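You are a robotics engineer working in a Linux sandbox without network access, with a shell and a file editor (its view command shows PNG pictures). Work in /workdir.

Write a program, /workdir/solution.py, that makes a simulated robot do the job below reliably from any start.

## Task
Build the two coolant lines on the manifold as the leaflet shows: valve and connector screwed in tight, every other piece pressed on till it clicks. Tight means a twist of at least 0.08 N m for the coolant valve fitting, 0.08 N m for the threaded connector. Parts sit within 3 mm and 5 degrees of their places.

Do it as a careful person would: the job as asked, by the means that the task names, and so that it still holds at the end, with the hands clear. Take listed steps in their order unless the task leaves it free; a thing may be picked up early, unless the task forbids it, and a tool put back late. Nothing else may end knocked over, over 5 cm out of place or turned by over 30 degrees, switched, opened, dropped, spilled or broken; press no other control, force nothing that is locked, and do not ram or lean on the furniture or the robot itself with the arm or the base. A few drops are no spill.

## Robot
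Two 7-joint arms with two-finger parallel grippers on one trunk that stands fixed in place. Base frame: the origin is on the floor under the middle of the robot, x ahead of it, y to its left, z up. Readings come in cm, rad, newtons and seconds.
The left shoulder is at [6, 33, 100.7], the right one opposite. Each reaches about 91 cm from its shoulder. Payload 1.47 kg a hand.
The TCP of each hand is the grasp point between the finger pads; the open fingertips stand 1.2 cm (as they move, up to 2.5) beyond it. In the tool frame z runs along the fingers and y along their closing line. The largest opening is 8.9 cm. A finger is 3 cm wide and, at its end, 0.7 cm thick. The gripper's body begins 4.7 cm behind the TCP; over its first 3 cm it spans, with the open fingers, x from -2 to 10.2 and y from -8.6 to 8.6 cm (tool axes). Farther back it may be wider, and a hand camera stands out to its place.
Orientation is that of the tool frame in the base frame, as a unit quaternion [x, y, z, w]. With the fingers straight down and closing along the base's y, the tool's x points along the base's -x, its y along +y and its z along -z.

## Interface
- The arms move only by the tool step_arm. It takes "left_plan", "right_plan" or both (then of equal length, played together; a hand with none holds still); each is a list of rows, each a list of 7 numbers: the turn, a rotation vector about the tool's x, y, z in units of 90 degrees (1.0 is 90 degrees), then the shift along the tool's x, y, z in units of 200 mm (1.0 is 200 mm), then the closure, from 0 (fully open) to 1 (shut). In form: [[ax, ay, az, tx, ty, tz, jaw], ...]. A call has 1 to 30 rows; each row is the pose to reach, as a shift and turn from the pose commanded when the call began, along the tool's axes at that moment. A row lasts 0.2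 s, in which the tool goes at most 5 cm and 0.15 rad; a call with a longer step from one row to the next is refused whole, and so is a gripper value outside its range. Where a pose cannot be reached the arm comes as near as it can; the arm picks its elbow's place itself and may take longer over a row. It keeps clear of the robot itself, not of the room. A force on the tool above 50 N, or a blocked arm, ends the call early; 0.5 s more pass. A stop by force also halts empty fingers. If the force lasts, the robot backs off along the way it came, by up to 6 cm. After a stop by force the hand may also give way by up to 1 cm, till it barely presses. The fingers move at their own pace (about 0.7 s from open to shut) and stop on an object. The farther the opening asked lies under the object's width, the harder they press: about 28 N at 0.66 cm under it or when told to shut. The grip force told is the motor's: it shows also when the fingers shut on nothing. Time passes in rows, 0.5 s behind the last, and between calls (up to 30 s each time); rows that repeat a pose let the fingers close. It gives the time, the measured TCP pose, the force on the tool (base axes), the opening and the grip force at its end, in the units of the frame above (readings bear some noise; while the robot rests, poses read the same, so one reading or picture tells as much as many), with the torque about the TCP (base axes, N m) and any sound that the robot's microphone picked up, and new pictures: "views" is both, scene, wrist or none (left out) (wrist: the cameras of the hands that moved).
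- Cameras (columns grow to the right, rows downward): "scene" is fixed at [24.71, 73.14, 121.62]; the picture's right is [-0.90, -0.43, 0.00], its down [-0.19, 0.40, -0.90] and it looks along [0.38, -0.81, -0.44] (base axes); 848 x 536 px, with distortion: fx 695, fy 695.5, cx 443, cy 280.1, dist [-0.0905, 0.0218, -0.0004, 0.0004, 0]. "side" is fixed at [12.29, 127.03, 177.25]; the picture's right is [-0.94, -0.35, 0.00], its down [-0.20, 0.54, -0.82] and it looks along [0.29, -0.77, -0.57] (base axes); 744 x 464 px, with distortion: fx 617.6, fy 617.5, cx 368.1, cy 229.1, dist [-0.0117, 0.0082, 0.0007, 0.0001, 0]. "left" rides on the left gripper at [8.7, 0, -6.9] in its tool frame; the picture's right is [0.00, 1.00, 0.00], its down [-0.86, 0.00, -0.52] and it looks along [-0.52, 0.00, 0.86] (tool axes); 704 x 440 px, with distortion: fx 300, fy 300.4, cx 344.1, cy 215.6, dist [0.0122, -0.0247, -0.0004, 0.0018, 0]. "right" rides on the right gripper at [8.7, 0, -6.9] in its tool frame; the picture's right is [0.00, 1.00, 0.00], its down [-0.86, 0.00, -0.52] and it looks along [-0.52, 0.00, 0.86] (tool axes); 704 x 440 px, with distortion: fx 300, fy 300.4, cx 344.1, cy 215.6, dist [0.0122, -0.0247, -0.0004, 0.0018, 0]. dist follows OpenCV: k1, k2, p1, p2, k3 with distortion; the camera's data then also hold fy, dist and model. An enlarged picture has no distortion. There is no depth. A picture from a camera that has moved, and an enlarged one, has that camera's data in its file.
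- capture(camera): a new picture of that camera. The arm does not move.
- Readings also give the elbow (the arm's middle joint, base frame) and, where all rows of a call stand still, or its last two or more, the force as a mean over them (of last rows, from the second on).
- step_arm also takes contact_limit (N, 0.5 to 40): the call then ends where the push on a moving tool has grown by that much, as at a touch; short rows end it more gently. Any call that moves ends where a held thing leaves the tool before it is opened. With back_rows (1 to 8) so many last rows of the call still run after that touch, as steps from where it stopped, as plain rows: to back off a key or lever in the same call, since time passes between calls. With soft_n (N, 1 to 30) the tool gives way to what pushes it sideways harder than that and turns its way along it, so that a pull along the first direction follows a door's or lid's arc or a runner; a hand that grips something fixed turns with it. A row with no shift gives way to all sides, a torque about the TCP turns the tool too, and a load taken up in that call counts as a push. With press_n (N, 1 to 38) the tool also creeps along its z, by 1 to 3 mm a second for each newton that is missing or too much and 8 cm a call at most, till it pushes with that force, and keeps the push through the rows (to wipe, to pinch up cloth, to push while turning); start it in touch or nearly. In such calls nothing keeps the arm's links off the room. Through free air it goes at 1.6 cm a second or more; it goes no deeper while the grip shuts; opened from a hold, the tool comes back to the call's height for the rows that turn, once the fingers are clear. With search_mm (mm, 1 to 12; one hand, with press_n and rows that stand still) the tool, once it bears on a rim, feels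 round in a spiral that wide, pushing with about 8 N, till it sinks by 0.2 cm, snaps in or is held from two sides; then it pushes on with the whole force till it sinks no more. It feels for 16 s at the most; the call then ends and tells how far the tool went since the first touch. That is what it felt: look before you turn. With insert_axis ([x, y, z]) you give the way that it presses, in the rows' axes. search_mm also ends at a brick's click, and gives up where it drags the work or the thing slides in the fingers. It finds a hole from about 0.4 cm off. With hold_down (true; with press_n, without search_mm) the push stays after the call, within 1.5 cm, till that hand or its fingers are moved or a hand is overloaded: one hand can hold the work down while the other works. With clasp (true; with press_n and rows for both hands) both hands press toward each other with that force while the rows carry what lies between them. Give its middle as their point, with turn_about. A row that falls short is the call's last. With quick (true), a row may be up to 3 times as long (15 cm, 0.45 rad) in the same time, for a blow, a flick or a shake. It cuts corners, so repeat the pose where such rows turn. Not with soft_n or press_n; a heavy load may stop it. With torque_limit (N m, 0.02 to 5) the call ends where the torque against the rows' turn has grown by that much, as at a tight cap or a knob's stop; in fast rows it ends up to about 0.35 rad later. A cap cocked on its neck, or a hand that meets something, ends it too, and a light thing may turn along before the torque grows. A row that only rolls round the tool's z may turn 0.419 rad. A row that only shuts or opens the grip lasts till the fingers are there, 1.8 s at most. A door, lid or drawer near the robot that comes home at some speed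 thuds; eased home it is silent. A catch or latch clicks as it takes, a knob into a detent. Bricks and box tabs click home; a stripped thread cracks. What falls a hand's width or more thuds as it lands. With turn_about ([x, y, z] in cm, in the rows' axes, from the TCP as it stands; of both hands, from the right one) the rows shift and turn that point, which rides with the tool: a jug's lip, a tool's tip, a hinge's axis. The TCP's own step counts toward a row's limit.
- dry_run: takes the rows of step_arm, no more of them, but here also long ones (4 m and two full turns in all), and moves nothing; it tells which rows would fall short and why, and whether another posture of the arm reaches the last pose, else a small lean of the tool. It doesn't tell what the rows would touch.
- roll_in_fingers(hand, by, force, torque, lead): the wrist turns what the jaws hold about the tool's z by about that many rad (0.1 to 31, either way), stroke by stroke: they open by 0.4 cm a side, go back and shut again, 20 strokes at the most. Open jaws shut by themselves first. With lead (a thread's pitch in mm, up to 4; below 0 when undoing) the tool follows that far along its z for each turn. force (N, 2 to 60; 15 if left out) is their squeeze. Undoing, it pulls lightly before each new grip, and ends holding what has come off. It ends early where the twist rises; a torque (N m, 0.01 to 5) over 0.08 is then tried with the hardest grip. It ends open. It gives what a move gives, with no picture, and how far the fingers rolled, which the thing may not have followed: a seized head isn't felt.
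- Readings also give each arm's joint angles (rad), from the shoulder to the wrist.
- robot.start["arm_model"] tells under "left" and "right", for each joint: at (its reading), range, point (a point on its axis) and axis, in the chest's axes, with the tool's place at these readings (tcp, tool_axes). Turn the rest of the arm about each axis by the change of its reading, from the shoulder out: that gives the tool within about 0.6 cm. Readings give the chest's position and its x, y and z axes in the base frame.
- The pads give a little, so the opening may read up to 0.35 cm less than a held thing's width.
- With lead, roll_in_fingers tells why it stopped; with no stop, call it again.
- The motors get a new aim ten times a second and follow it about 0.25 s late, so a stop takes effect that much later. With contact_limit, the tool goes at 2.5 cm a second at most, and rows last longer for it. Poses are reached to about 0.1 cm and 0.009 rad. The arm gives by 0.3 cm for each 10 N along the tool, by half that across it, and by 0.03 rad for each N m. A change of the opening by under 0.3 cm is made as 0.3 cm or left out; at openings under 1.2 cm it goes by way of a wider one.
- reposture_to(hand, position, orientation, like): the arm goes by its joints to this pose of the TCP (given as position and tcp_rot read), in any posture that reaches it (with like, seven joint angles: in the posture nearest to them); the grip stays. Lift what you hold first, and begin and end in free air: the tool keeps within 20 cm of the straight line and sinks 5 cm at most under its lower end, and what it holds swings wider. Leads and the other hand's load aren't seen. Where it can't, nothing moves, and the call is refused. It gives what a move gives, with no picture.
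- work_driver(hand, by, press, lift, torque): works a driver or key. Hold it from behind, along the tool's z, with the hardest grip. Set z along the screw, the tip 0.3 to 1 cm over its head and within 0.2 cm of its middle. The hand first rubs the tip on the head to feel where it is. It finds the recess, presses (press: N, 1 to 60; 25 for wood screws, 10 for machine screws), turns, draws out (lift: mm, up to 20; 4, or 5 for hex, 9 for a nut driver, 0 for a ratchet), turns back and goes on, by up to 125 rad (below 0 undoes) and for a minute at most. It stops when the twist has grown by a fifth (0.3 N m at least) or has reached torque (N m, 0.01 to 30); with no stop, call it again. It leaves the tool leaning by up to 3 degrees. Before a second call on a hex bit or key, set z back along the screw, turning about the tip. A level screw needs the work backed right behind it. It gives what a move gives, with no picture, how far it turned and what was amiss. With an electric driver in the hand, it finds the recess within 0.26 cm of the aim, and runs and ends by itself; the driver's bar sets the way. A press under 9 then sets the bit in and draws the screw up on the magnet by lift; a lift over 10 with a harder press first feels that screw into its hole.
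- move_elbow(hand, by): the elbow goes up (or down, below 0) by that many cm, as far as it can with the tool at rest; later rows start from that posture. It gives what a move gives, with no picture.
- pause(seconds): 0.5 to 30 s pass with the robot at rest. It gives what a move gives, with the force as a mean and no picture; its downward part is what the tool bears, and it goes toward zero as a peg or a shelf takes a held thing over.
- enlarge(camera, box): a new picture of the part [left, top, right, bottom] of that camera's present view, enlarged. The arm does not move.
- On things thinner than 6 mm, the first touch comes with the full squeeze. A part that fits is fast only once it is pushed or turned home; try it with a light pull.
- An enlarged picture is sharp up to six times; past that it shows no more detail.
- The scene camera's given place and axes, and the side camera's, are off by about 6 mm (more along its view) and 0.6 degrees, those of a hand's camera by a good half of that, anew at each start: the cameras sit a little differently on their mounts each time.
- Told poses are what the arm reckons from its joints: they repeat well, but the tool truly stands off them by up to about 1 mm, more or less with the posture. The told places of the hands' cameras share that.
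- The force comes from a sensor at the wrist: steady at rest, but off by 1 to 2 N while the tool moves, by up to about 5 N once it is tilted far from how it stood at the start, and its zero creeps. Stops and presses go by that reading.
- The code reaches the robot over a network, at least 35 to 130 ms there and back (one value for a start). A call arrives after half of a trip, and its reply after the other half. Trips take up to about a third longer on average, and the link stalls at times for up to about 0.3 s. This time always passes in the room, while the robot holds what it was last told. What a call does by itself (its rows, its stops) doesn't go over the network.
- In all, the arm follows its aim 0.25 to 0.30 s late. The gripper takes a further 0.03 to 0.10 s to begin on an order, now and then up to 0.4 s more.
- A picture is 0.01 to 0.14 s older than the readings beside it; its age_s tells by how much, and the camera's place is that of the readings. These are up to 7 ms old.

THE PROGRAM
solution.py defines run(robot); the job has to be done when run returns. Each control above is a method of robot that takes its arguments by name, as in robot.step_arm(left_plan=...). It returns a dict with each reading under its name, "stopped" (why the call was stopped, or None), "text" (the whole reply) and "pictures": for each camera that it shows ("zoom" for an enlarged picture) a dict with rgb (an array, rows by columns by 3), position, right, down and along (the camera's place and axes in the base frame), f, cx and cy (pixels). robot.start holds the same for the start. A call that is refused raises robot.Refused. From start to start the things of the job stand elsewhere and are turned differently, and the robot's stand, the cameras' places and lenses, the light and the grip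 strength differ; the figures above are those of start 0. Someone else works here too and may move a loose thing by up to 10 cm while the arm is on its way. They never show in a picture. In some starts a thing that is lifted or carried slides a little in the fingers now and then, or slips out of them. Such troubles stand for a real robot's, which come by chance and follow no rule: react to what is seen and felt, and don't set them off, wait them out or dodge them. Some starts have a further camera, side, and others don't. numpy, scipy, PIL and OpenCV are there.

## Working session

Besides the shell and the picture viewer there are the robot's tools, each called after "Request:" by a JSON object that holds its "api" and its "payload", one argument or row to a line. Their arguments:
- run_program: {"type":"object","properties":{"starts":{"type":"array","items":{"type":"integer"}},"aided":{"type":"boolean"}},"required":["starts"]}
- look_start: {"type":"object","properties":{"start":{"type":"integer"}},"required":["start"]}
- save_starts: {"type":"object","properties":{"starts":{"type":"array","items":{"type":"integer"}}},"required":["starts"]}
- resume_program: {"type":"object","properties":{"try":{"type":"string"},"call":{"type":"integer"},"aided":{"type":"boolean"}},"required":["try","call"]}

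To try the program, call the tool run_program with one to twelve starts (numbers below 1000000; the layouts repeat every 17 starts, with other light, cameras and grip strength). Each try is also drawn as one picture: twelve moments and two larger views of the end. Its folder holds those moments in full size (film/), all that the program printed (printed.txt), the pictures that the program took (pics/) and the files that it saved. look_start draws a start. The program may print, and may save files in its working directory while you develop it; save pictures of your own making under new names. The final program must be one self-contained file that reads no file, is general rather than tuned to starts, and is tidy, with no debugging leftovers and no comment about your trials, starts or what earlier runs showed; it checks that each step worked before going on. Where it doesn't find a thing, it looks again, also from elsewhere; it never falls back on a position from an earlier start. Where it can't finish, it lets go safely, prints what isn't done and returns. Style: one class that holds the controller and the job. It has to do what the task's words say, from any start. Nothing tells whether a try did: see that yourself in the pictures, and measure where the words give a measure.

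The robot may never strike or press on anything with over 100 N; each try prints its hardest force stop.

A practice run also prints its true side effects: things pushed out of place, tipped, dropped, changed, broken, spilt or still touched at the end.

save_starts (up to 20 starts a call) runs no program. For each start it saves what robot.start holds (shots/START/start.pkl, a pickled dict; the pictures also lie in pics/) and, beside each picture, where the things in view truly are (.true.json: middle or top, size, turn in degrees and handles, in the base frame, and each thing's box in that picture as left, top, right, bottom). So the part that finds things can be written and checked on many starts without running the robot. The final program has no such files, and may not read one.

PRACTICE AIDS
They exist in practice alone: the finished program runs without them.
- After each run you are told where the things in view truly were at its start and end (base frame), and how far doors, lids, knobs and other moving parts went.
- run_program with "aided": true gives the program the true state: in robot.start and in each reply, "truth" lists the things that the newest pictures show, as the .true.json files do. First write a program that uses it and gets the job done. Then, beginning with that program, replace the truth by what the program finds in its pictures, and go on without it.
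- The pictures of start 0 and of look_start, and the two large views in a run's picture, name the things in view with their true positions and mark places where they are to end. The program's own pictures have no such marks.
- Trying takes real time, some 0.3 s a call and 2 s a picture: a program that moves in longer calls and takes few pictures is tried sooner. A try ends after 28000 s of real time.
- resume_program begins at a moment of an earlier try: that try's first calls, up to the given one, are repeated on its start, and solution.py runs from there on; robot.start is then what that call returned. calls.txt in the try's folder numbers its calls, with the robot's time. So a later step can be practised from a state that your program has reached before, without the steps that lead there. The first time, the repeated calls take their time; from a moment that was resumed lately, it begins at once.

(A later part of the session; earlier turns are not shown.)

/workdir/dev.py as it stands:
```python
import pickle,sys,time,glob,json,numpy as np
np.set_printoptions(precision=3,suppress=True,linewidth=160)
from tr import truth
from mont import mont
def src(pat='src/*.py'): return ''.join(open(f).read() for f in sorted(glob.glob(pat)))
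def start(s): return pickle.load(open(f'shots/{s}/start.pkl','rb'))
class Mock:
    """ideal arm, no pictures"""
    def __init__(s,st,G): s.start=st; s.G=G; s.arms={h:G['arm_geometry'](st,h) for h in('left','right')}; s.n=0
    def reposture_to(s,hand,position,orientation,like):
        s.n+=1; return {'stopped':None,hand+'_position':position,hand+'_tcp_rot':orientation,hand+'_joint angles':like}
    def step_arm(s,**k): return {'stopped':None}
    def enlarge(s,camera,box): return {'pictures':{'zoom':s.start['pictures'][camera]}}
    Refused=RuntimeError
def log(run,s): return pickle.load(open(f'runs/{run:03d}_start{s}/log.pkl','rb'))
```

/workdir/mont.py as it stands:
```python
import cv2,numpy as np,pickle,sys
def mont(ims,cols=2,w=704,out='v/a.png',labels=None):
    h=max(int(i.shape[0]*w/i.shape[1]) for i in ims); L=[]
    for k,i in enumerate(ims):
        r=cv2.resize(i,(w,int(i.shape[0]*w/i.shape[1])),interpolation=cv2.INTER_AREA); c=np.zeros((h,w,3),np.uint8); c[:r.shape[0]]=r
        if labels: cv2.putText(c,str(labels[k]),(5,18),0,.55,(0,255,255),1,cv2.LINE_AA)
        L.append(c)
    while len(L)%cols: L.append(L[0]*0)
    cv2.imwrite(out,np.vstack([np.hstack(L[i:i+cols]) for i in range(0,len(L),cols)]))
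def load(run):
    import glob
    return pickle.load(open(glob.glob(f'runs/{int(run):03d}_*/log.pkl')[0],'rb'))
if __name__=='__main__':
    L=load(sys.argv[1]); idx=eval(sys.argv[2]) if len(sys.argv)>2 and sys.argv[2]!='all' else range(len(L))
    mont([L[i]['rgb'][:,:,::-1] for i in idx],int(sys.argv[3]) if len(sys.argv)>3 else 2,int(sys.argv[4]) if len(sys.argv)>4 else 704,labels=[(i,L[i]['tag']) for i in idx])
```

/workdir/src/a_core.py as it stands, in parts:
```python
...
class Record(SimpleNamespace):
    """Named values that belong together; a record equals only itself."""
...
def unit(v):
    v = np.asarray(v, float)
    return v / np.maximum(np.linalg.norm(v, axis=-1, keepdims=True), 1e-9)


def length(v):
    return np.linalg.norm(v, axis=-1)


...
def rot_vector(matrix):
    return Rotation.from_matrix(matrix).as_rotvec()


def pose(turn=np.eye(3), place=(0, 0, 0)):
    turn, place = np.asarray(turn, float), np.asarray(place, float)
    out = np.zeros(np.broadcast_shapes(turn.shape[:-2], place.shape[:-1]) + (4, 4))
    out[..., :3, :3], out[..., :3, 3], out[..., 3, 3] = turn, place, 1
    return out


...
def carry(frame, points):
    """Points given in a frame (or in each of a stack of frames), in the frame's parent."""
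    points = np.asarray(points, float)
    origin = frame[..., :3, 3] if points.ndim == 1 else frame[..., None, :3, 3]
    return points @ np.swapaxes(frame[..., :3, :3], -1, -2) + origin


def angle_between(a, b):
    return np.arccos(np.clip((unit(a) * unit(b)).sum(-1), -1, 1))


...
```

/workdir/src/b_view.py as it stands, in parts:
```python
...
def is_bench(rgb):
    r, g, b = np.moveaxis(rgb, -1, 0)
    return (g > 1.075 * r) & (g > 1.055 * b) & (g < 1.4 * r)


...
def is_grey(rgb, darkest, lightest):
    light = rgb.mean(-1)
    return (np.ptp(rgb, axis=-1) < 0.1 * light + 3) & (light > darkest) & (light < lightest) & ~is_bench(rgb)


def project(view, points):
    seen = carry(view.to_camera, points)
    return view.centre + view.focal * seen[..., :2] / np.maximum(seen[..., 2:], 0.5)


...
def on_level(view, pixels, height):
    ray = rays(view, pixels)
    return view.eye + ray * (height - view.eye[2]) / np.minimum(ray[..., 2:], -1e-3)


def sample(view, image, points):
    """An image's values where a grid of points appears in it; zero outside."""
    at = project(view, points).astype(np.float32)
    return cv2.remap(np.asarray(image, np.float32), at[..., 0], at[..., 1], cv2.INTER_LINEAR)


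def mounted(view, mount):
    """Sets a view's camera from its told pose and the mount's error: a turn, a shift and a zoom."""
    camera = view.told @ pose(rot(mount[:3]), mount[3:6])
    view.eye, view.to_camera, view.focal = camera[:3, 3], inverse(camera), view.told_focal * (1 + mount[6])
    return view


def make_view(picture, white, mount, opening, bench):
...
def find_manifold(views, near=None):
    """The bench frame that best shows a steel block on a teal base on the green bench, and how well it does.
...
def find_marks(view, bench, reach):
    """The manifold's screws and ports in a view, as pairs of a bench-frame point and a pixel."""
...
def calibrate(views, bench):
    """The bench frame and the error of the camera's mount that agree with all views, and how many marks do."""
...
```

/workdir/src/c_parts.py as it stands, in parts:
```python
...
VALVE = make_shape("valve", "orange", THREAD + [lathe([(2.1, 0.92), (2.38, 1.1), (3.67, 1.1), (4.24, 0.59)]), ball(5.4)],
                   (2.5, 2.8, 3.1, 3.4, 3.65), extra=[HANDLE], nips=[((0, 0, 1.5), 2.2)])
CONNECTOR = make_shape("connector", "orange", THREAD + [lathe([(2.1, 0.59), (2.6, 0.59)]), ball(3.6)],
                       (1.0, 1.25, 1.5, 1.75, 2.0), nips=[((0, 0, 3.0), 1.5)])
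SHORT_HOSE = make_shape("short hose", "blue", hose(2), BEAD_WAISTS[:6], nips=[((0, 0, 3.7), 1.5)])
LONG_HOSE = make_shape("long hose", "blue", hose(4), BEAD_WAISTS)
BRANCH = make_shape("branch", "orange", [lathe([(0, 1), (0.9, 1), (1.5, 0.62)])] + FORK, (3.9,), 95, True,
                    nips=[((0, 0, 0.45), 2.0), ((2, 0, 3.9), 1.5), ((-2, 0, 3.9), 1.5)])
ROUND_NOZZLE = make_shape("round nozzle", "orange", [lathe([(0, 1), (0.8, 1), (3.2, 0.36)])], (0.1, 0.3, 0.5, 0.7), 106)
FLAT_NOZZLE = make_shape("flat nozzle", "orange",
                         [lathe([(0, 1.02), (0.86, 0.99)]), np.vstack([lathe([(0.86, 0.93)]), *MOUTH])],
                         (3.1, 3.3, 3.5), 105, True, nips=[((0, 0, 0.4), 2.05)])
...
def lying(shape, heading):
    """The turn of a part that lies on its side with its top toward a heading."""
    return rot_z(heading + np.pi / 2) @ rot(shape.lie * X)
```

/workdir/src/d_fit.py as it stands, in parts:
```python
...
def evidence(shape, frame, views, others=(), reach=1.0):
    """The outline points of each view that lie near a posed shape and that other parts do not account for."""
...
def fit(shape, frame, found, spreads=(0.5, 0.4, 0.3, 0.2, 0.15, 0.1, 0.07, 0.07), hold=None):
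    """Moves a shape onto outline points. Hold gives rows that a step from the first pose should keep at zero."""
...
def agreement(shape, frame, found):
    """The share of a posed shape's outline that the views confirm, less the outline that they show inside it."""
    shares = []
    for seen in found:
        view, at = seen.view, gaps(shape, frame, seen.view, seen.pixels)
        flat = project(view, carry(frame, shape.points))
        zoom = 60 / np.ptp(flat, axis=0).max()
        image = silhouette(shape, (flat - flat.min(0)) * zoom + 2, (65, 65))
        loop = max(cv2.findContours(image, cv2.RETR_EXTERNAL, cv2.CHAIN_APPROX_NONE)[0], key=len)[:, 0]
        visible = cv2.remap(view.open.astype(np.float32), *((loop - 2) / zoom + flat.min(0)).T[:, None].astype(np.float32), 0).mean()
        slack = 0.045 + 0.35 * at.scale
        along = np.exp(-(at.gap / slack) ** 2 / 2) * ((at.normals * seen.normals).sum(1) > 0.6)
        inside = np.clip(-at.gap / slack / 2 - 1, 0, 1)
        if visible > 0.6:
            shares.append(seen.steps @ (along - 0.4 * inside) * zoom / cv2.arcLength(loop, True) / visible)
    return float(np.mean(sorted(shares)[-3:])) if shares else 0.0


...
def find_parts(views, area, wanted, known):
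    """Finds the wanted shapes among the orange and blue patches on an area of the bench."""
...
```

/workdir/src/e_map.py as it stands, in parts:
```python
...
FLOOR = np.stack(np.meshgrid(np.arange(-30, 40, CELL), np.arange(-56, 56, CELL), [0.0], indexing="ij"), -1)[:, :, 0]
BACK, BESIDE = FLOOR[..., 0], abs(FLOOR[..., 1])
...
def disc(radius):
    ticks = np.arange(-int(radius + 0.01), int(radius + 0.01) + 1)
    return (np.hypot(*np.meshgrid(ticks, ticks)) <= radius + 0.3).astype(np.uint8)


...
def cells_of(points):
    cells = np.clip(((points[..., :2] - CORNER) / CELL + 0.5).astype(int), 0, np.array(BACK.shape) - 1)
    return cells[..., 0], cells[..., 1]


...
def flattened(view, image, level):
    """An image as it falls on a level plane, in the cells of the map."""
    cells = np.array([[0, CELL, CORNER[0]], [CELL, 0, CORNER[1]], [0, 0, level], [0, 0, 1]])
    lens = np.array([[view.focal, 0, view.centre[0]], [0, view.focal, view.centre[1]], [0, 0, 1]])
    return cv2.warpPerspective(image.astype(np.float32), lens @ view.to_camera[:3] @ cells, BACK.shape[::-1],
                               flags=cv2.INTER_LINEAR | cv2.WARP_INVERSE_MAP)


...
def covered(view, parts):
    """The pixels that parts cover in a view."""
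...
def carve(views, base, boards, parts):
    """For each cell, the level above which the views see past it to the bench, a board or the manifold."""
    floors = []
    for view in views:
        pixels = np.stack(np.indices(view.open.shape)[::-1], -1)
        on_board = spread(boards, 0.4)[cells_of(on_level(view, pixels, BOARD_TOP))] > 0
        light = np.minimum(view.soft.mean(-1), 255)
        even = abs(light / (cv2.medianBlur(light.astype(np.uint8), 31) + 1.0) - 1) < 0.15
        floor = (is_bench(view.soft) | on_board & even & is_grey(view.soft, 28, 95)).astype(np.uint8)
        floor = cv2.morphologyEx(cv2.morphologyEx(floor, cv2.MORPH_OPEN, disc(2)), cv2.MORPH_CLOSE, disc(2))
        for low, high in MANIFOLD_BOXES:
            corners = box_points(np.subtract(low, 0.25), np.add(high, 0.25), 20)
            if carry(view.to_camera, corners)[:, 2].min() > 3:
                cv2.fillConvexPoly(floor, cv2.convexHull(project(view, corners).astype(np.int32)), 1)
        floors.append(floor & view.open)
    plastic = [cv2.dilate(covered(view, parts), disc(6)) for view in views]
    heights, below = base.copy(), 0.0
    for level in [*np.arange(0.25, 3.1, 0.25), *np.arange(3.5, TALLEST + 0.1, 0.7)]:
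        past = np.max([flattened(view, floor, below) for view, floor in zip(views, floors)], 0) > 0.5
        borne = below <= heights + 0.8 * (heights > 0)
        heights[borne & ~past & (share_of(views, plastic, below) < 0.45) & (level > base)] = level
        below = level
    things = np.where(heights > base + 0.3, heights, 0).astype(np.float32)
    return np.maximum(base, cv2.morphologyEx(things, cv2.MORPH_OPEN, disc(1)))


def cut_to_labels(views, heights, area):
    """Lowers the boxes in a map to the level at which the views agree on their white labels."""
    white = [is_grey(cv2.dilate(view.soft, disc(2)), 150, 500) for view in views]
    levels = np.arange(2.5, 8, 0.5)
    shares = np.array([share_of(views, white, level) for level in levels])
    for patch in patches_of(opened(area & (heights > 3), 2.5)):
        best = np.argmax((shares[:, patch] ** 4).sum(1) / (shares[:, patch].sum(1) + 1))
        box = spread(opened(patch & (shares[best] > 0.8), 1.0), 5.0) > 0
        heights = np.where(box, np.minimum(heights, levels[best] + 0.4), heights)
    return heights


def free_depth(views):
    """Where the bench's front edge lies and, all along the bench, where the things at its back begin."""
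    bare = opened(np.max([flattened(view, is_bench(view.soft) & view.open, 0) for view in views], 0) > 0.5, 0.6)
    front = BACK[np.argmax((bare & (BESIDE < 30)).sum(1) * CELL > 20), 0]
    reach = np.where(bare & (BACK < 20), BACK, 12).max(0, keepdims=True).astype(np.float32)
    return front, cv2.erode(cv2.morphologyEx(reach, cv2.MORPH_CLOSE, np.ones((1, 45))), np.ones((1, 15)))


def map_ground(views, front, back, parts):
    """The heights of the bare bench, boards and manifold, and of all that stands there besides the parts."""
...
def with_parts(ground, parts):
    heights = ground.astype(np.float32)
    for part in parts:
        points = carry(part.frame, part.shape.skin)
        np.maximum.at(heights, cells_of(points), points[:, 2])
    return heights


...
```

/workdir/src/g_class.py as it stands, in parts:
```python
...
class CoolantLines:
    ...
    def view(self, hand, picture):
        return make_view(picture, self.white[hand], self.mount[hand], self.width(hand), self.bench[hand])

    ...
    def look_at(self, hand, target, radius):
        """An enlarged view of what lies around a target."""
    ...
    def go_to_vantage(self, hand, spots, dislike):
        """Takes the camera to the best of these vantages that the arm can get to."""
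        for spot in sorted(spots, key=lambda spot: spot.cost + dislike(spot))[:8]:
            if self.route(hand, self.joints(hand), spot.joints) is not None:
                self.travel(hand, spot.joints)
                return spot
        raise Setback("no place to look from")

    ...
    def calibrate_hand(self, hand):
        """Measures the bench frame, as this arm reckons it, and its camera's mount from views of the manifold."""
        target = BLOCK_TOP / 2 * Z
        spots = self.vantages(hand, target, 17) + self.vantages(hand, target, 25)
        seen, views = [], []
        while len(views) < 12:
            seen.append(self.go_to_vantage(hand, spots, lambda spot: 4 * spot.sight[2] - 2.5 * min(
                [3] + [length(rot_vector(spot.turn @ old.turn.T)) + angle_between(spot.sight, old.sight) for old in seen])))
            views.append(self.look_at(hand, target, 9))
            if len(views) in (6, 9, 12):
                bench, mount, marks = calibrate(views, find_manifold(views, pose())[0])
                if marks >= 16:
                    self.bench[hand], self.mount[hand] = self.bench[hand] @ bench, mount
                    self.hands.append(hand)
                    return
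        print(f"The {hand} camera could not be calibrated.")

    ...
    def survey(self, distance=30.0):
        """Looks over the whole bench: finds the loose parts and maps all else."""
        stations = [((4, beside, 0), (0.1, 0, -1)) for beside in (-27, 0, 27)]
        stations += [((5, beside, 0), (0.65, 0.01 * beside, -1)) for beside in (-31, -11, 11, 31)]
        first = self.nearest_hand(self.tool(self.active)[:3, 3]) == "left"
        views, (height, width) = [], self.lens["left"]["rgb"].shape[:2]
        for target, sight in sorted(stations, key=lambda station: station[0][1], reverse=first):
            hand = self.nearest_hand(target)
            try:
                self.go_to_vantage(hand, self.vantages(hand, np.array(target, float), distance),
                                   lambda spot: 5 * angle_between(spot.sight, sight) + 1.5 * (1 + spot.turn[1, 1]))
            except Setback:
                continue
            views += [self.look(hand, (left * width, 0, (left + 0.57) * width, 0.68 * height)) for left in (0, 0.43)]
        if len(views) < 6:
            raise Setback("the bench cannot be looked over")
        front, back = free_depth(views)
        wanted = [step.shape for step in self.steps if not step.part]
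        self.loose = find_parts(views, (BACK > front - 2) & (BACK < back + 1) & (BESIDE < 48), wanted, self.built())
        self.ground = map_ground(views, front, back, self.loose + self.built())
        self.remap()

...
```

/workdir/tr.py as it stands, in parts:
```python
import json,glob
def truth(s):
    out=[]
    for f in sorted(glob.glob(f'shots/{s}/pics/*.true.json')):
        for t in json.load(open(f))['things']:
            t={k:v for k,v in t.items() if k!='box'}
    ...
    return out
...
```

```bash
        part, others = Record(shape=step.shape, frame=step.part.frame), [part for part in self.built() if part is not step.part]
        score = refine(part, views, others + self.loose, 0.4)
        offset = (part.frame - step.frame)[:3, 3]
        turn = step.frame[:3, :3].T @ part.frame[:3, :3]
        found = Record(score=score, aside=length(offset[:2]), high=offset[2], tilt=angle_between(turn[:, 2], Z),
                       twist=np.arctan(turn[1, 0] / turn[0, 0]) if step.shape.wide else 0.0)
        step.part.frame = part.frame
        if score < 0.3 or found.aside > 0.4 or found.high > 0.75 or found.tilt > 0.25:
            step.part, step.done = None, False
            raise Setback(f"the {step.shape.name} does not stand in its place")
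        self.remap()
        return found

    def carry_out(self, step):
        if step.part is None:
            self.make_way(step)
            self.fetch(step)
            self.set_on(step)
        if not step.done:
            self.examine(step)
            (self.press_on if step.below else self.screw_in)(step)
        if self.examine(step).high > 0.25 or not step.done:
            step.done = False
            raise Setback(f"the {step.shape.name} is not home")

    def recover(self):
        """Lays down what is still held, gets the hand clear and looks over the bench anew."""
        hand = self.active
        if self.held and self.width(hand) > 0.5:
            self.glide(hand, self.above(hand, self.tool(hand), 1.0))
            spots = free_spots(with_parts(self.ground, self.loose + self.built()), self.held.part.shape)
            self.lay_down(list(product(spots[:4], np.radians(np.arange(0, 360, 45)))))
        self.held = None
        if self.opening[hand] == 0:
            self.grip(hand, self.width(hand) + 2 * PLAY)
        self.glide(hand, self.above(hand, self.tool(hand), 1.0), contact_limit=15)
        self.survey(30.0 - 3 * (self.setbacks % 3))

    def run(self):
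        self.find_bench()
        for hand in sorted(HANDS, key=lambda hand: -length(self.shoulder(hand))):
            if length(self.shoulder(hand)[:2]) < 78:
                self.calibrate_hand(hand)
        self.set_lane(1.0)
        self.survey()
        for step in self.steps:
            for self.setbacks in range(ATTEMPTS):
                try:
                    if self.setbacks:
                        self.recover()
                    self.carry_out(step)
                    break
                except Setback as setback:
                    print(f"Setback: {setback}.")
            else:
                break
        for hand in HANDS:
            self.rest(hand)
        undone = [step.shape.name for step in self.steps if not step.done]
        print("Not done: " + ", ".join(undone) if undone else "Both coolant lines are built.")


def run(robot):
    CoolantLines(robot).run()
E
python - <<'E'
def sub(f,a,b):
    s=open(f).read(); assert a in s,(f,a); open(f,'w').write(s.replace(a,b,1))
sub('/workdir/src/c_parts.py','below=below, done=False','below=below, part=None, done=False')
sub('/workdir/src/d_fit.py','def turn_to_handle','''def coverage(shape, frame, view):
    """The share of a posed shape's area, as far as the fingers leave it in view, that has the shape's colour."""
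    area = (silhouette(shape, project(view, carry(frame, shape.points)), view.open.shape) > 0) & view.open
    return paint(view, shape.colour).mask[area].mean() if area.sum() > 50 else 1.0


def turn_to_handle''')
sub('/workdir/src/a_core.py','from types import SimpleNamespace as Record\n','from types import SimpleNamespace\n')
sub('/workdir/src/a_core.py','''HANDS = ("left", "right")
''','''HANDS = ("left", "right")


class Record(SimpleNamespace):
    """Named values that belong together; a record equals only itself."""
    __eq__, __ne__, __hash__ = object.__eq__, object.__ne__, object.__hash__
''')
E
cat > dbg.py <<'E'

# ---- development harness
import pickle,time,traceback
STOP=None
def _wrap(s,name,show=None):
    f=getattr(s,name)
    def g(*a,**k):
        t=time.process_time(); d=' '.join(x.shape.name if hasattr(x,'shape') and hasattr(x.shape,'name') else x for x in a if isinstance(x,str) or isinstance(x,Record))
        s.LOG(f"> {name} {d}"); s.tag.append(name)
        try: r=f(*a,**k)
        finally: s.tag.pop()
        if show: s.LOG(f"< {name} {d} {show(r)} cpu{time.process_time()-t:.1f}")
        return r
    setattr(s,name,g)
def run(robot):
    np.set_printoptions(precision=2,suppress=True,linewidth=200)
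    s=CoolantLines(robot); pics=[]; lines=[]; s.tag=['top']; N=[0]; snaps=[]
    s.LOG=lambda m: lines.append(f"[{N[0]}] {m}")
    raw=s.call
    def call(c,**k):
        r=raw(c,**k); N[0]+=1; h=k.get('hand') or k.get('camera') or ('left' if 'left_plan' in k else 'right')
        if c=='enlarge':
            p=dict(r['pictures']['zoom']); p['rgb']=cv2.imencode('.jpg',p['rgb'][:,:,::-1],[1,97,cv2.IMWRITE_JPEG_SAMPLING_FACTOR,0x111111])[1]
            p.update(hand=h,tag='/'.join(s.tag[1:]),w=s.width(h),bench=s.bench[h],mount=s.mount[h],white=s.white[h],n=N[0],tool=s.tool(h),truth=r.get('truth'),
                     parts=[(q.shape.name,q.frame.copy()) for q in s.loose+s.built()],held=s.held and (s.held.part.shape.name,s.held.pose.copy())); pics.append(p)
        elif c!='reposture_to' or r['stopped']:
            ex=[l for l in r['text'].splitlines() if not l.startswith(('left_','right_','clock','chest'))]
            s.LOG(f"   {c[:4]} {h[0]} { {a:b for a,b in k.items() if a in('contact_limit','press_n','search_mm')} or ''} p{s.tool(h)[:3,3]} F{np.array(r[h+'_ft_force'])@s.bench[h][:3,:3]} w{s.width(h)} g{r[h+'_gripper_force']} {' '.join(ex)[:230]}")
        return r
    s.call=call
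    P=lambda p: p and f"{p.hand} merit{p.merit:.2f} val{p.value:.2f} w{p.width:.2f} d{p.depth:.2f} z{p.tool[:3,2]} axis{p.held[:3,2]} foot{p.held[:3,3]}"
    for n in('take','relocate','lay_down','set_on','screw_in','press_on','recover','close_views','carry_out'): _wrap(s,n)
    _wrap(s,'calibrate_hand',lambda r:[(h,s.bench[h][:3,3]) for h in s.hands])
    def sv(r): snaps.append((s.ground,[(q.shape.name,q.frame.copy()) for q in s.loose],dict(s.bench),s.lane,list(s.hands))); return [(q.shape.name[:3],round(q.score,2)) for q in s.loose]
    _wrap(s,'survey',sv); _wrap(s,'handy_places',lambda r:[(a,round(b,1)) for a,b in r])
    _wrap(s,'check_hold',lambda r:f"axis{s.held.pose[:3,2]} x{s.held.pose[:3,0]} foot{s.held.pose[:3,3]}")
    _wrap(s,'examine',lambda r:{k:round(float(v),3) for k,v in vars(r).items()})
    for n in('fitting_pinch','moving_pinch'):
        def mk(f,n=n):
            def g(*a):
                r=f(*a)
                if s.tag[-1]!='handy_places': s.LOG(f"  {n} {P(r)}")
                return r
            return g
        setattr(s,n,mk(getattr(s,n)))
    import builtins
    globals()['print']=lambda *a:(s.LOG('!! '+' '.join(map(str,a))),builtins.print(f'[{N[0]}]',*a))
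    if STOP is not None:
        class Halt(BaseException): pass
        f=s.carry_out
        def co(step):
            if s.steps.index(step)>=STOP: raise Halt()
            f(step)
        s.carry_out=co
    try: s.run()
    except BaseException as e:
        if type(e).__name__!='Halt': builtins.print(traceback.format_exc()[-900:])
    builtins.print('calls',N[0],'clock',round(s.state['clock']),'cpu',round(time.process_time()))
    open('trace.txt','w').write('\n'.join(lines)); pickle.dump(dict(pics=pics,snaps=snaps),open('log.pkl','wb'))
E
cat > mk.sh <<'E'
#!/bin/bash
cd /workdir; if [ "$1" = final ]; then cat src/*.py > solution.py; else (cat src/*.py dbg.py; echo "${1}") > solution.py; fi; python -c "import ast;ast.parse(open('solution.py').read())"
E
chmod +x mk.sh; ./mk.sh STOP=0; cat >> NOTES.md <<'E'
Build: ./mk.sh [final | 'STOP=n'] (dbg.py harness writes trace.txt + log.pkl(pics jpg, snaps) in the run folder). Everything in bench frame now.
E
```

```text
(no output)
```

Request:
{"api": "run_program", "payload": {
  "starts": [0,2,7]
}}

```text
start 0: the program ran to its end; ended at 95 s after 59 calls; force stops 0; side effects: none; picture: runs/021_start0/film.png
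truly, at the start (base frame, cm): coolant valve fitting middle [52.1, 17.0, 72.9], turned -149.0 degrees; threaded connector middle [61.8, -3.1, 73.0], turned 103.0 degrees; short hose piece middle [60.2, -6.9, 73.0], turned 15.0 degrees; two-way branch middle [63.4, 23.3, 73.9], turned 179.0 degrees; round nozzle middle [68.2, 15.7, 72.8], turned -95.0 degrees; round nozzle middle [60.0, 14.8, 72.8], turned 27.0 degrees; long hose piece middle [74.7, 11.9, 73.0], turned 12.0 degrees; flat nozzle middle [54.9, 10.9, 72.8], turned -21.0 degrees; hose board middle [62.0, -17.3, 73.0], turned -90.0 degrees; hose board middle [64.1, 27.7, 73.0], turned -92.0 degrees; knurled chuck nut middle [58.2, 41.7, 74.3], turned -90.0 degrees; spares box middle [62.0, -32.8, 74.2], turned 4.0 degrees; depth stop middle [64.8, 41.7, 74.5], turned -90.0 degrees; chuck parts board middle [64.0, 41.7, 73.2], turned -90.0 degrees; long steel blank middle [70.6, 41.7, 77.2], turned -90.0 degrees; spares box middle [63.0, -41.8, 74.2], turned -3.0 degrees
truly, at the end (base frame, cm): coolant valve fitting middle [52.1, 17.0, 72.9], turned -149.0 degrees; threaded connector middle [61.8, -3.1, 73.0], turned 103.0 degrees; short hose piece middle [60.2, -6.9, 73.0], turned 15.0 degrees; two-way branch middle [63.4, 23.3, 73.9], turned 179.0 degrees; round nozzle middle [68.2, 15.7, 72.8], turned -95.0 degrees; round nozzle middle [60.0, 14.8, 72.8], turned 27.0 degrees; long hose piece middle [74.7, 11.9, 73.0], turned 12.0 degrees; flat nozzle middle [54.9, 10.9, 72.8], turned -21.0 degrees; spares box middle [62.0, -32.8, 74.2], turned 4.0 degrees; hose board middle [62.0, -17.3, 73.0], turned -90.0 degrees; spares box middle [63.0, -41.8, 74.2], turned -3.0 degrees; spares box middle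 [75.0, -33.3, 74.2], turned -2.0 degrees; spares box middle [75.5, -42.0, 74.2], turned 3.0 degrees; knurled chuck nut middle [58.2, 41.7, 74.3], turned -90.0 degrees; spares box middle [87.5, -37.8, 74.2], turned -88.0 degrees; depth stop middle [64.8, 41.7, 74.5], turned -90.0 degrees
truly, parts that move: door turns from 0 (shut) to 100 (open) degrees: 0 at the start, 0 to 0 on the way, 0 at the end
calls 59 clock 94 cpu 25

start 2: the program ran to its end; ended at 91 s after 61 calls; force stops 0; side effects: none; picture: runs/021_start2/film.png
truly, at the start (base frame, cm): coolant valve fitting middle [74.0, 21.5, 72.9], turned -178.0 degrees; threaded connector middle [56.1, -3.8, 73.0], turned -156.0 degrees; short hose piece middle [62.5, -9.6, 73.0], turned -134.0 degrees; two-way branch middle [67.1, 5.6, 73.2], turned -179.0 degrees; round nozzle middle [50.4, -7.4, 72.8], turned -168.0 degrees; round nozzle middle [60.7, -21.9, 73.8], turned 33.0 degrees; long hose piece middle [74.2, -14.6, 73.0], turned -159.0 degrees; flat nozzle middle [71.9, -7.4, 72.8], turned 49.0 degrees; knurled chuck nut middle [58.2, 36.7, 74.3], turned -90.0 degrees; hose board middle [62.0, 22.7, 73.0], turned -90.0 degrees; depth stop middle [64.8, 36.7, 74.5], turned -90.0 degrees; chuck parts board middle [64.0, 36.7, 73.2], turned -90.0 degrees; long steel blank middle [70.6, 36.7, 77.2], turned -90.0 degrees; hose board middle [60.0, -20.5, 73.0], turned -93.0 degrees
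truly, at the end (base frame, cm): coolant valve fitting middle [74.0, 21.5, 72.9], turned -178.0 degrees; threaded connector middle [56.1, -3.8, 73.0], turned -156.0 degrees; short hose piece middle [62.5, -9.6, 73.0], turned -134.0 degrees; two-way branch middle [67.1, 5.6, 73.2], turned -179.0 degrees; round nozzle middle [50.4, -7.4, 72.8], turned -168.0 degrees; round nozzle middle [60.7, -21.9, 73.8], turned 33.0 degrees; long hose piece middle [74.2, -14.6, 73.0], turned -159.0 degrees; flat nozzle middle [71.9, -7.4, 72.8], turned 49.0 degrees; spares box middle [62.0, -37.8, 74.2], turned 4.0 degrees; hose board middle [60.0, -20.5, 73.0], turned -93.0 degrees; spares box middle [63.0, -46.8, 74.2], turned -3.0 degrees; spares box middle [75.0, -38.3, 74.2], turned -2.0 degrees; spares box middle [75.5, -47.0, 74.2], turned 3.0 degrees; knurled chuck nut middle [58.2, 36.7, 74.3], turned -90.0 degrees; spares box middle [87.5, -42.8, 74.2], turned -88.0 degrees; depth stop middle [64.8, 36.7, 74.5], turned -90.0 degrees
calls 61 clock 91 cpu 24

start 7: the program ran to its end; ended at 65 s after 39 calls; force stops 0; side effects: none; picture: runs/021_start7/film.png
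truly, at the start (base frame, cm): coolant valve fitting middle [60.4, -43.7, 72.9], turned 101.0 degrees; threaded connector middle [64.4, -31.4, 73.0], turned 99.0 degrees; short hose piece middle [72.8, -13.3, 73.0], turned 37.0 degrees; two-way branch middle [60.0, -29.2, 72.9], turned -100.0 degrees; round nozzle middle [73.0, -30.8, 72.8], turned 15.0 degrees; round nozzle middle [46.6, -54.7, 73.8], turned 39.0 degrees; long hose piece middle [50.3, -50.1, 73.5], turned 120.0 degrees; flat nozzle middle [52.3, -20.7, 72.8], turned -139.0 degrees; hose board middle [44.8, -57.1, 73.0], turned -131.0 degrees; coolant line leaflet middle [70.5, -54.5, 86.7], turned -135.0 degrees; hose board middle [67.0, -20.7, 73.0], turned -135.0 degrees; spares box middle [24.2, -63.5, 74.2], turned -41.0 degrees; knurled chuck nut middle [74.2, -8.1, 74.3], turned -135.0 degrees; spares box middle [33.1, -73.0, 74.2], turned -47.0 degrees; depth stop middle [78.8, -12.8, 74.5], turned -135.0 degrees
truly, at the end (base frame, cm): coolant valve fitting middle [60.4, -43.7, 72.9], turned 101.0 degrees; threaded connector middle [64.4, -31.4, 73.0], turned 99.0 degrees; short hose piece middle [72.8, -13.3, 73.0], turned 37.0 degrees; two-way branch middle [60.0, -29.2, 72.9], turned -100.0 degrees; round nozzle middle [73.0, -30.8, 72.8], turned 15.0 degrees; round nozzle middle [46.6, -54.7, 73.8], turned 39.0 degrees; long hose piece middle [50.3, -50.1, 73.5], turned 120.0 degrees; flat nozzle middle [52.3, -20.7, 72.8], turned -139.0 degrees; knurled chuck nut middle [74.2, -8.1, 74.3], turned -135.0 degrees; depth stop middle [78.8, -12.8, 74.5], turned -135.0 degrees; hose board middle [67.0, -20.7, 73.0], turned -135.0 degrees; chuck parts board middle [78.3, -12.2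, 73.2], turned -135.0 degrees; long steel blank middle [82.9, -16.9, 77.2], turned -135.0 degrees; collet chuck leaflet middle [106.3, -17.6, 86.7], turned -135.0 degrees; collet board middle [100.9, 10.4, 72.9], turned -135.0 degrees
calls 39 clock 65 cpu 22
```

```bash
cd /workdir && cat > an.py <<'E'
from dev import *
exec(src('src/[a-f]*.py')); exec(src('src/g*.py'))
ALLS=[VALVE,CONNECTOR,SHORT_HOSE,LONG_HOSE,BRANCH,ROUND_NOZZLE,ROUND_NOZZLE,FLAT_NOZZLE]; SH={s.name:s for s in ALLS}
def V(p):
    q=dict(p); q['rgb']=cv2.imdecode(p['rgb'],1)[:,:,::-1]; v=make_view(q,p['white'],p['mount'],p['w'],p['bench']); v.p=p; return v
def parts_of(L): return [Record(shape=SH[n],frame=f) for n,f in L]
def hshow(H):
    im=cv2.applyColorMap((np.sqrt(np.clip(H,0,12)/12)*255).astype(np.uint8),cv2.COLORMAP_TURBO); im[H<0]=0
    return im[70:280][::-1,::-1]
def draw(v,parts=None):
    im=np.clip(v.rgb*1.6,0,255).astype(np.uint8)[:,:,::-1].copy()
    if parts is None:
        parts=parts_of(v.p['parts'])
        if v.p['held']: parts.append(Record(shape=SH[v.p['held'][0]],frame=v.p['tool']@v.p['held'][1]))
    for p in parts:
        for cc in cv2.findContours(covered(v,[p]),cv2.RETR_LIST,1)[0]: cv2.polylines(im,[cc],True,(255,255,255),1)
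    return im
def show(run,s,idx,cols=3,w=500):
    P=log(run,s)['pics']; mont([draw(V(P[i])) for i in idx],cols,w,labels=[f"{i} c{P[i]['n']} {P[i]['tag'][-28:]}" for i in idx])
def listing(run,s):
    print(' '.join(f"{i}:c{p['n']}:{p['tag'].split('/')[-1][:6]}" for i,p in enumerate(log(run,s)['pics']) if p['tag'] not in('survey','calibrate_hand')))
if __name__=='__main__':
    a=sys.argv
    if len(a)==3: listing(int(a[1]),int(a[2]))
    else: show(int(a[1]),int(a[2]),eval(a[3]),*map(int,a[4:]))
E
grep -h '^\[[0-9]*\] <' runs/021_start*/trace.txt | cut -c1-220; python - <<'E'
from an import *
ims=[]
for s in (0,2,7):
    D=log(21,s); g,L,*_=D['snaps'][0]; ims.append(hshow(with_parts(g,parts_of(L))))
    Vs=[V(p) for p in D['pics'] if p['tag']=='survey']; c=sum(flattened(v,v.open,0) for v in Vs)
    w=[flattened(v,v.open,0)*(unit(v.eye-FLOOR)[...,2])**30 for v in Vs]
    im=sum(flattened(v,v.rgb,0)*k[...,None] for v,k in zip(Vs,w))/(sum(w)[...,None]+1e-30); im[c<1.9]*=.4
    ims.append(np.clip(im[70:280][::-1,::-1,::-1]*1.5,0,255).astype(np.uint8))
mont(ims,2,800)
E
```

```text
[15] < calibrate_hand right [('right', array([62.  ,  5.15, 71.92]))] cpu2.4
[30] < calibrate_hand left [('right', array([62.  ,  5.15, 71.92])), ('left', array([62.  ,  5.13, 71.95]))] cpu2.6
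[59] < survey  [('bra', 0.9), ('rou', 0.94), ('fla', 0.85), ('rou', 0.88), ('val', 0.66), ('con', 0.8), ('lon', 0.79), ('sho', 0.78)] cpu17.4
[15] < calibrate_hand right [('right', array([62.04,  0.24, 71.9 ]))] cpu2.1
[32] < calibrate_hand left [('right', array([62.04,  0.24, 71.9 ])), ('left', array([62.  ,  0.21, 71.95]))] cpu2.7
[61] < survey  [('fla', 0.9), ('bra', 0.8), ('val', 0.68), ('rou', 0.88), ('rou', 0.85), ('con', 0.78), ('lon', 0.72), ('sho', 0.78)] cpu16.0
[15] < calibrate_hand right [('right', array([ 51.02, -36.6 ,  71.92]))] cpu2.7
[39] < survey  [('fla', 0.86), ('rou', 0.9), ('bra', 0.75), ('rou', 0.77), ('con', 0.66), ('sho', 0.84), ('lon', 0.53)] cpu16.3
```

View /workdir/v/a.png

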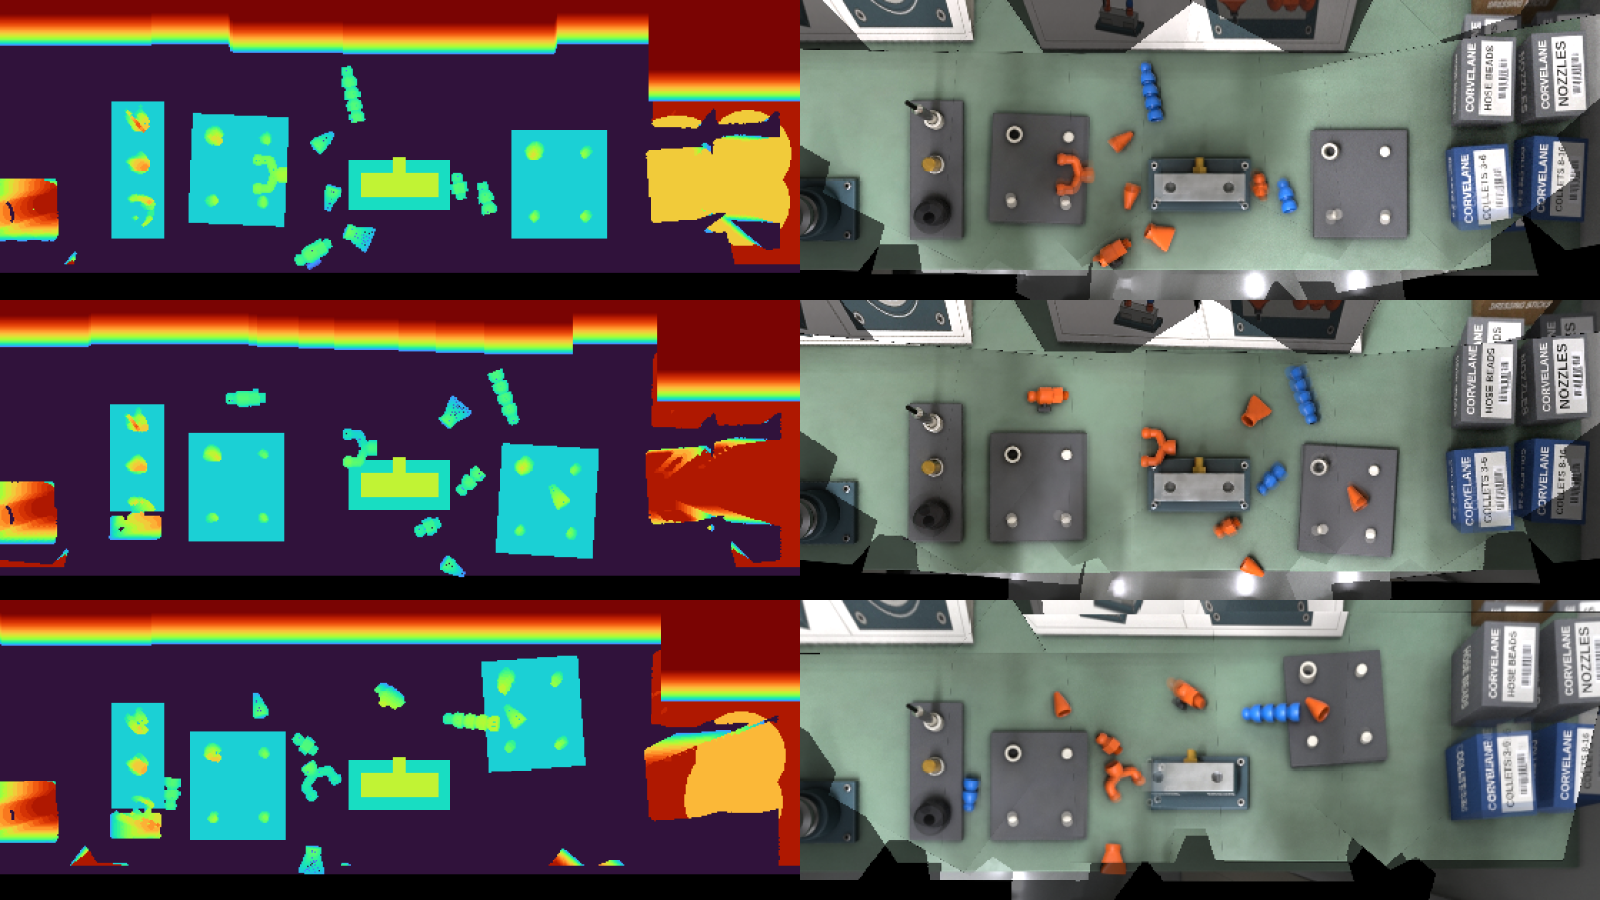

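```bash
cd /workdir && python - <<'E'
from an import *
D=log(21,7); Vs=[V(p) for p in D['pics'] if p['tag']=='survey']; L=parts_of(D['snaps'][0][1])
t=np.array([11,2,1.]); ims=[]
for h in np.radians([30,60,-120,-150]):
    f=pose(lying(VALVE,h),t-lying(VALVE,h)@VALVE.middle); e=evidence(VALVE,f,Vs,L); f=fit(VALVE,f,e); print(agreement(VALVE,f,e),[round(agreement(VALVE,f,[x]),2) for x in e],carry(f,VALVE.middle),f[:3,2])
def crop(v,c,r):
    im=np.clip(v.rgb*1.6,0,255).astype(np.uint8)[:,:,::-1].copy(); k=r*v.focal/carry(v.to_camera,c)[2]; u=project(v,c); z=130/k
    return cv2.warpAffine(im,np.array([[z,0,130-z*u[0]],[0,z,130-z*u[1]]]),(260,260),flags=cv2.INTER_CUBIC)
def ins(v,c): u=project(v,c); return 0<u[0]<704 and 0<u[1]<442
ims=[crop(v,t,4) for v in Vs if ins(v,t)][:6]; ims+=[ims[0]*0]*(6-len(ims))
D=log(21,2); Vs=[V(p) for p in D['pics'] if p['tag']=='survey']
t=np.array([7.5,36.5,5]); ims+=[crop(v,t,6) for v in Vs if ins(v,t)][:3]
t=np.array([0,-40,4.5]); ims+=[crop(v,t,9) for v in Vs if ins(v,t)][:3]
for v in Vs:
    if ins(v,t): print(v.eye,np.percentile(sample(v,v.soft.mean(-1),np.array([0,-38,4.5])+FLOOR[140:160,270:290]-FLOOR[150,280]),[50,90]))
mont(ims,6,260)
E
```

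```text
0.3347249895246085 [0.0, 0.09, 0.0, 0.55, 0.36] [11.887  1.42   1.115] [0.559 0.829 0.003]
0.38328197476583564 [0.0, 0.11, 0.0, 0.69, 0.35] [11.86   1.418  1.133] [0.54  0.842 0.021]
0.12232215938246827 [0.0, -0.05, 0.0, 0.27, 0.15] [11.594  1.47   1.329] [-0.427 -0.902 -0.056]
0.0980666799598906 [0.0, 0.04, 0.0, 0.18, 0.07] [11.577  1.524  1.405] [-0.685 -0.721  0.107]
[  2.586 -27.312  29.941] [131.2   152.469]
[ -8.773 -25.139  26.02 ] [144.809 180.035]
[ -8.773 -25.119  26.051] [142.859 176.865]
```

View /workdir/v/a.png

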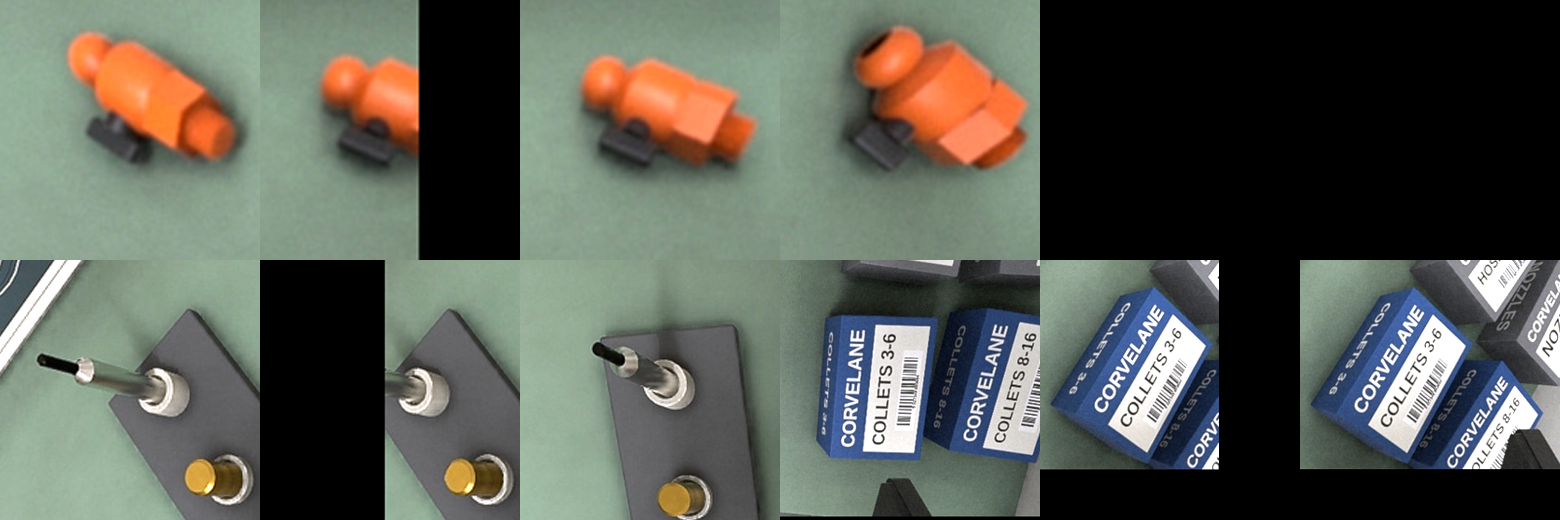

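```bash
cd /workdir && python - <<'E'
from an import *
for s in (7,2):
  D=log(21,s); C=[V(p) for p in D['pics'] if p['tag']=='calibrate_hand' and p['hand']=='right']
  near=find_manifold(C,pose())[0]; b,m,k=calibrate(C,near); print(s,k,m,b[:3,3])
  for v in C:
    mounted(v,m); M=find_marks(v,b,.4); print('  ',v.eye,v.to_camera[0,:3],[round(float(length(project(v,carry(b,p))-u)*length(carry(b,p)-v.eye)/v.focal),2) for p,u in M])
  for v in [V(p) for p in D['pics'] if p['tag']=='survey' and p['hand']=='right']:
    M=find_marks(v,pose(),.9)
    if M: print(' S',v.eye,[tuple(np.round((on_level(v,u,p[2])-p)[:2],2).tolist()) for p,u in M][:4])
E
```

```text
7 27 [ 0.002 -0.002 -0.001 -0.224  0.119 -0.357 -0.004] [-0.025 -0.149 -0.059]
   [-1.379  0.314 27.102] [ 0.002 -1.     0.001] [0.0, 0.0, 0.0, 0.0, 0.04, 0.04]
   [-7.31   0.381 26.117] [ 0.086  0.996 -0.004] [0.0, 0.0, 0.04, 0.0]
   [-0.395 -7.326 26.117] [-0.996  0.084 -0.005] [0.0, 0.0, 0.0, 0.0, 0.0]
   [-0.231  5.056 18.417] [ 1.    -0.003 -0.003] [0.0, 0.0, 0.04, 0.0, 0.04, 0.0]
   [ 3.701 -3.347 18.476] [-0.709 -0.706  0.003] [0.0, 0.03, 0.0]
   [ 3.691  3.435 18.477] [ 0.644 -0.765 -0.004] [0.0, 0.0, 0.0]
 S [ -6.93  -10.698  27.918] [(0.07, 0.03), (0.07, 0.07), (0.07, 0.04), (0.07, 0.04)]
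 S [ -6.93  -10.698  27.918] [(0.07, 0.04), (0.07, 0.04)]
 S [-15.713  11.31   22.234] [(-0.07, 0.07), (-0.07, 0.07)]
 S [-15.727  11.31   22.204] [(-0.07, 0.11), (-0.1, 0.03), (-0.07, 0.07), (-0.1, 0.03)]
 S [ 2.505 27.241 30.32 ] [(-0.17, 0.04), (-0.21, 0.04), (-0.17, 0.04), (-0.17, 0.07)]
2 22 [-0.003  0.006 -0.001  0.043 -0.104 -0.017 -0.003] [-0.645  0.091  0.699]
   [-0.862 -0.794 26.817] [ 0.645 -0.764  0.004] [0.0, 0.0, 0.0, 0.06, 0.04]
   [-13.399   4.464  22.338] [-0.062  0.97  -0.236] [0.0, 0.0, 0.0, 0.03]
   [ 0.645 -7.378 25.65 ] [-0.996 -0.093  0.006] [0.04, 0.05, 0.0]
   [-2.864  6.867 25.651] [0.918 0.397 0.007] [0.0, 0.0, 0.0, 0.0]
   [-7.478  6.172 24.813] [-0.639 -0.769  0.006] [0.0, 0.0, 0.0, 0.0]
   [ 4.65  -1.992 17.99 ] [-0.369 -0.929  0.002] [0.04, 0.04]
 S [-9.84  -9.631 25.98 ] [(-0.07, -0.03), (-0.04, -0.03), (-0.07, 0.0)]
 S [-9.81  -9.671 25.97 ] [(-0.03, -0.03)]
 S [  2.596 -27.312  29.951] [(-0.18, -0.1), (-0.17, -0.1), (-0.14, -0.14), (-0.18, -0.1)]
```

```bash
cd /workdir && cat > ed.py <<'E'
def sub(f,a,b):
    import glob
    f=glob.glob(f'/workdir/src/{f}*.py')[0]; s=open(f).read(); assert s.count(a)==1,(f,s.count(a),a); open(f,'w').write(s.replace(a,b))
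def between(f,a,b,new):
    import glob
    f=glob.glob(f'/workdir/src/{f}*.py')[0]; s=open(f).read(); i=s.index(a); j=s.index(b,i); open(f,'w').write(s[:i]+new+s[j:])
E
python - <<'E'
from ed import *
sub('d','''        slack = 0.045 + 0.35 * at.scale
        along = np.exp(-(at.gap / slack) ** 2 / 2) * ((at.normals * seen.normals).sum(1) > 0.6)
''','''        slack, facing = 0.045 + 0.35 * at.scale, (at.normals * seen.normals).sum(1) > 0.6
        for _ in range(3):
            weighted = at.normals.T * seen.steps * at.scale * facing / (1 + (at.gap / 0.2) ** 2) ** 2
            at.gap -= at.normals @ np.linalg.solve(weighted @ at.normals + 1.5 * np.eye(2), weighted @ at.gap)
        along = np.exp(-(at.gap / slack) ** 2 / 2) * facing
''')
sub('d','''    """The share of a posed shape's outline that the views confirm, less the outline that they show inside it."""''','''    """The share of a posed shape's outline that the views confirm, less the outline that they show inside it.

    Each view may be off by a little.
    """''')
sub('e','floor = (is_bench(view.soft) | on_board & even & is_grey(view.soft, 28, 95)).astype(np.uint8)','floor = (even & (is_bench(view.soft) | on_board & is_grey(view.soft, 35, 95))).astype(np.uint8)')
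sub('e','disc(2)), 150, 500)','disc(2)), 115, 500)')
between('g','        while len(views) < 12:','            views.append(self.look_at(hand, target, 9))','''
        def sameness(spot):
            return -2.5 * min((0.5 * length(rot_vector(spot.turn @ old.turn.T)) + 2 * angle_between(spot.sight, old.sight)
                               for old in seen), default=-2 * spot.sight[2])

        while len(views) < 13:
            seen.append(self.go_to_vantage(hand, spots, sameness))
''')
sub('g','in (6, 9, 12)','in (7, 10, 13)')
sub('g','''        stations = [((4, beside, 0), (0.1, 0, -1)) for beside in (-27, 0, 27)]
        stations += [((5, beside, 0), (0.65, 0.01 * beside, -1)) for beside in (-31, -11, 11, 31)]
''','''        stations = [((-3, beside, 0), (0, 0, -1)) for beside in (-29, 0, 29)]
        stations += [((7, beside, 0), (0, 0, -1)) for beside in (-16, 16)]
        stations += [((3, beside, 0), (0.6, 0.01 * beside, -1)) for beside in (-35, -11, 11, 33)]
''')
E
python - <<'E'
from an import *
ims=[]
for s in (0,2,7):
    D=log(21,s); Vs=[V(p) for p in D['pics'] if p['tag']=='survey']; f,b=free_depth(Vs); L=find_parts(Vs,(BACK>f-2)&(BACK<b+1)&(BESIDE<48),ALLS,[])
    g=map_ground(Vs,f,b,L); print([(q.shape.name[:3],round(q.score,2)) for q in L],g[cells_of(np.array([[0,-38.],[8.6,36.5]]))]); ims.append(hshow(with_parts(g,L)))
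mont(ims,2,700)
E
./mk.sh STOP=2
```

```text
[('bra', 0.91), ('fla', 0.9), ('rou', 0.96), ('rou', 0.91), ('val', 0.68), ('con', 0.86), ('lon', 0.8), ('sho', 0.85)] [4.9 7.7]
[('bra', 0.88), ('fla', 0.94), ('rou', 0.95), ('val', 0.72), ('rou', 0.88), ('con', 0.84), ('lon', 0.78), ('sho', 0.83)] [4.9 4.2]
[('bra', 0.81), ('rou', 0.94), ('rou', 0.93), ('fla', 0.85), ('con', 0.77), ('val', 0.67), ('sho', 0.85), ('lon', 0.61)] [5.4 1. ]
```

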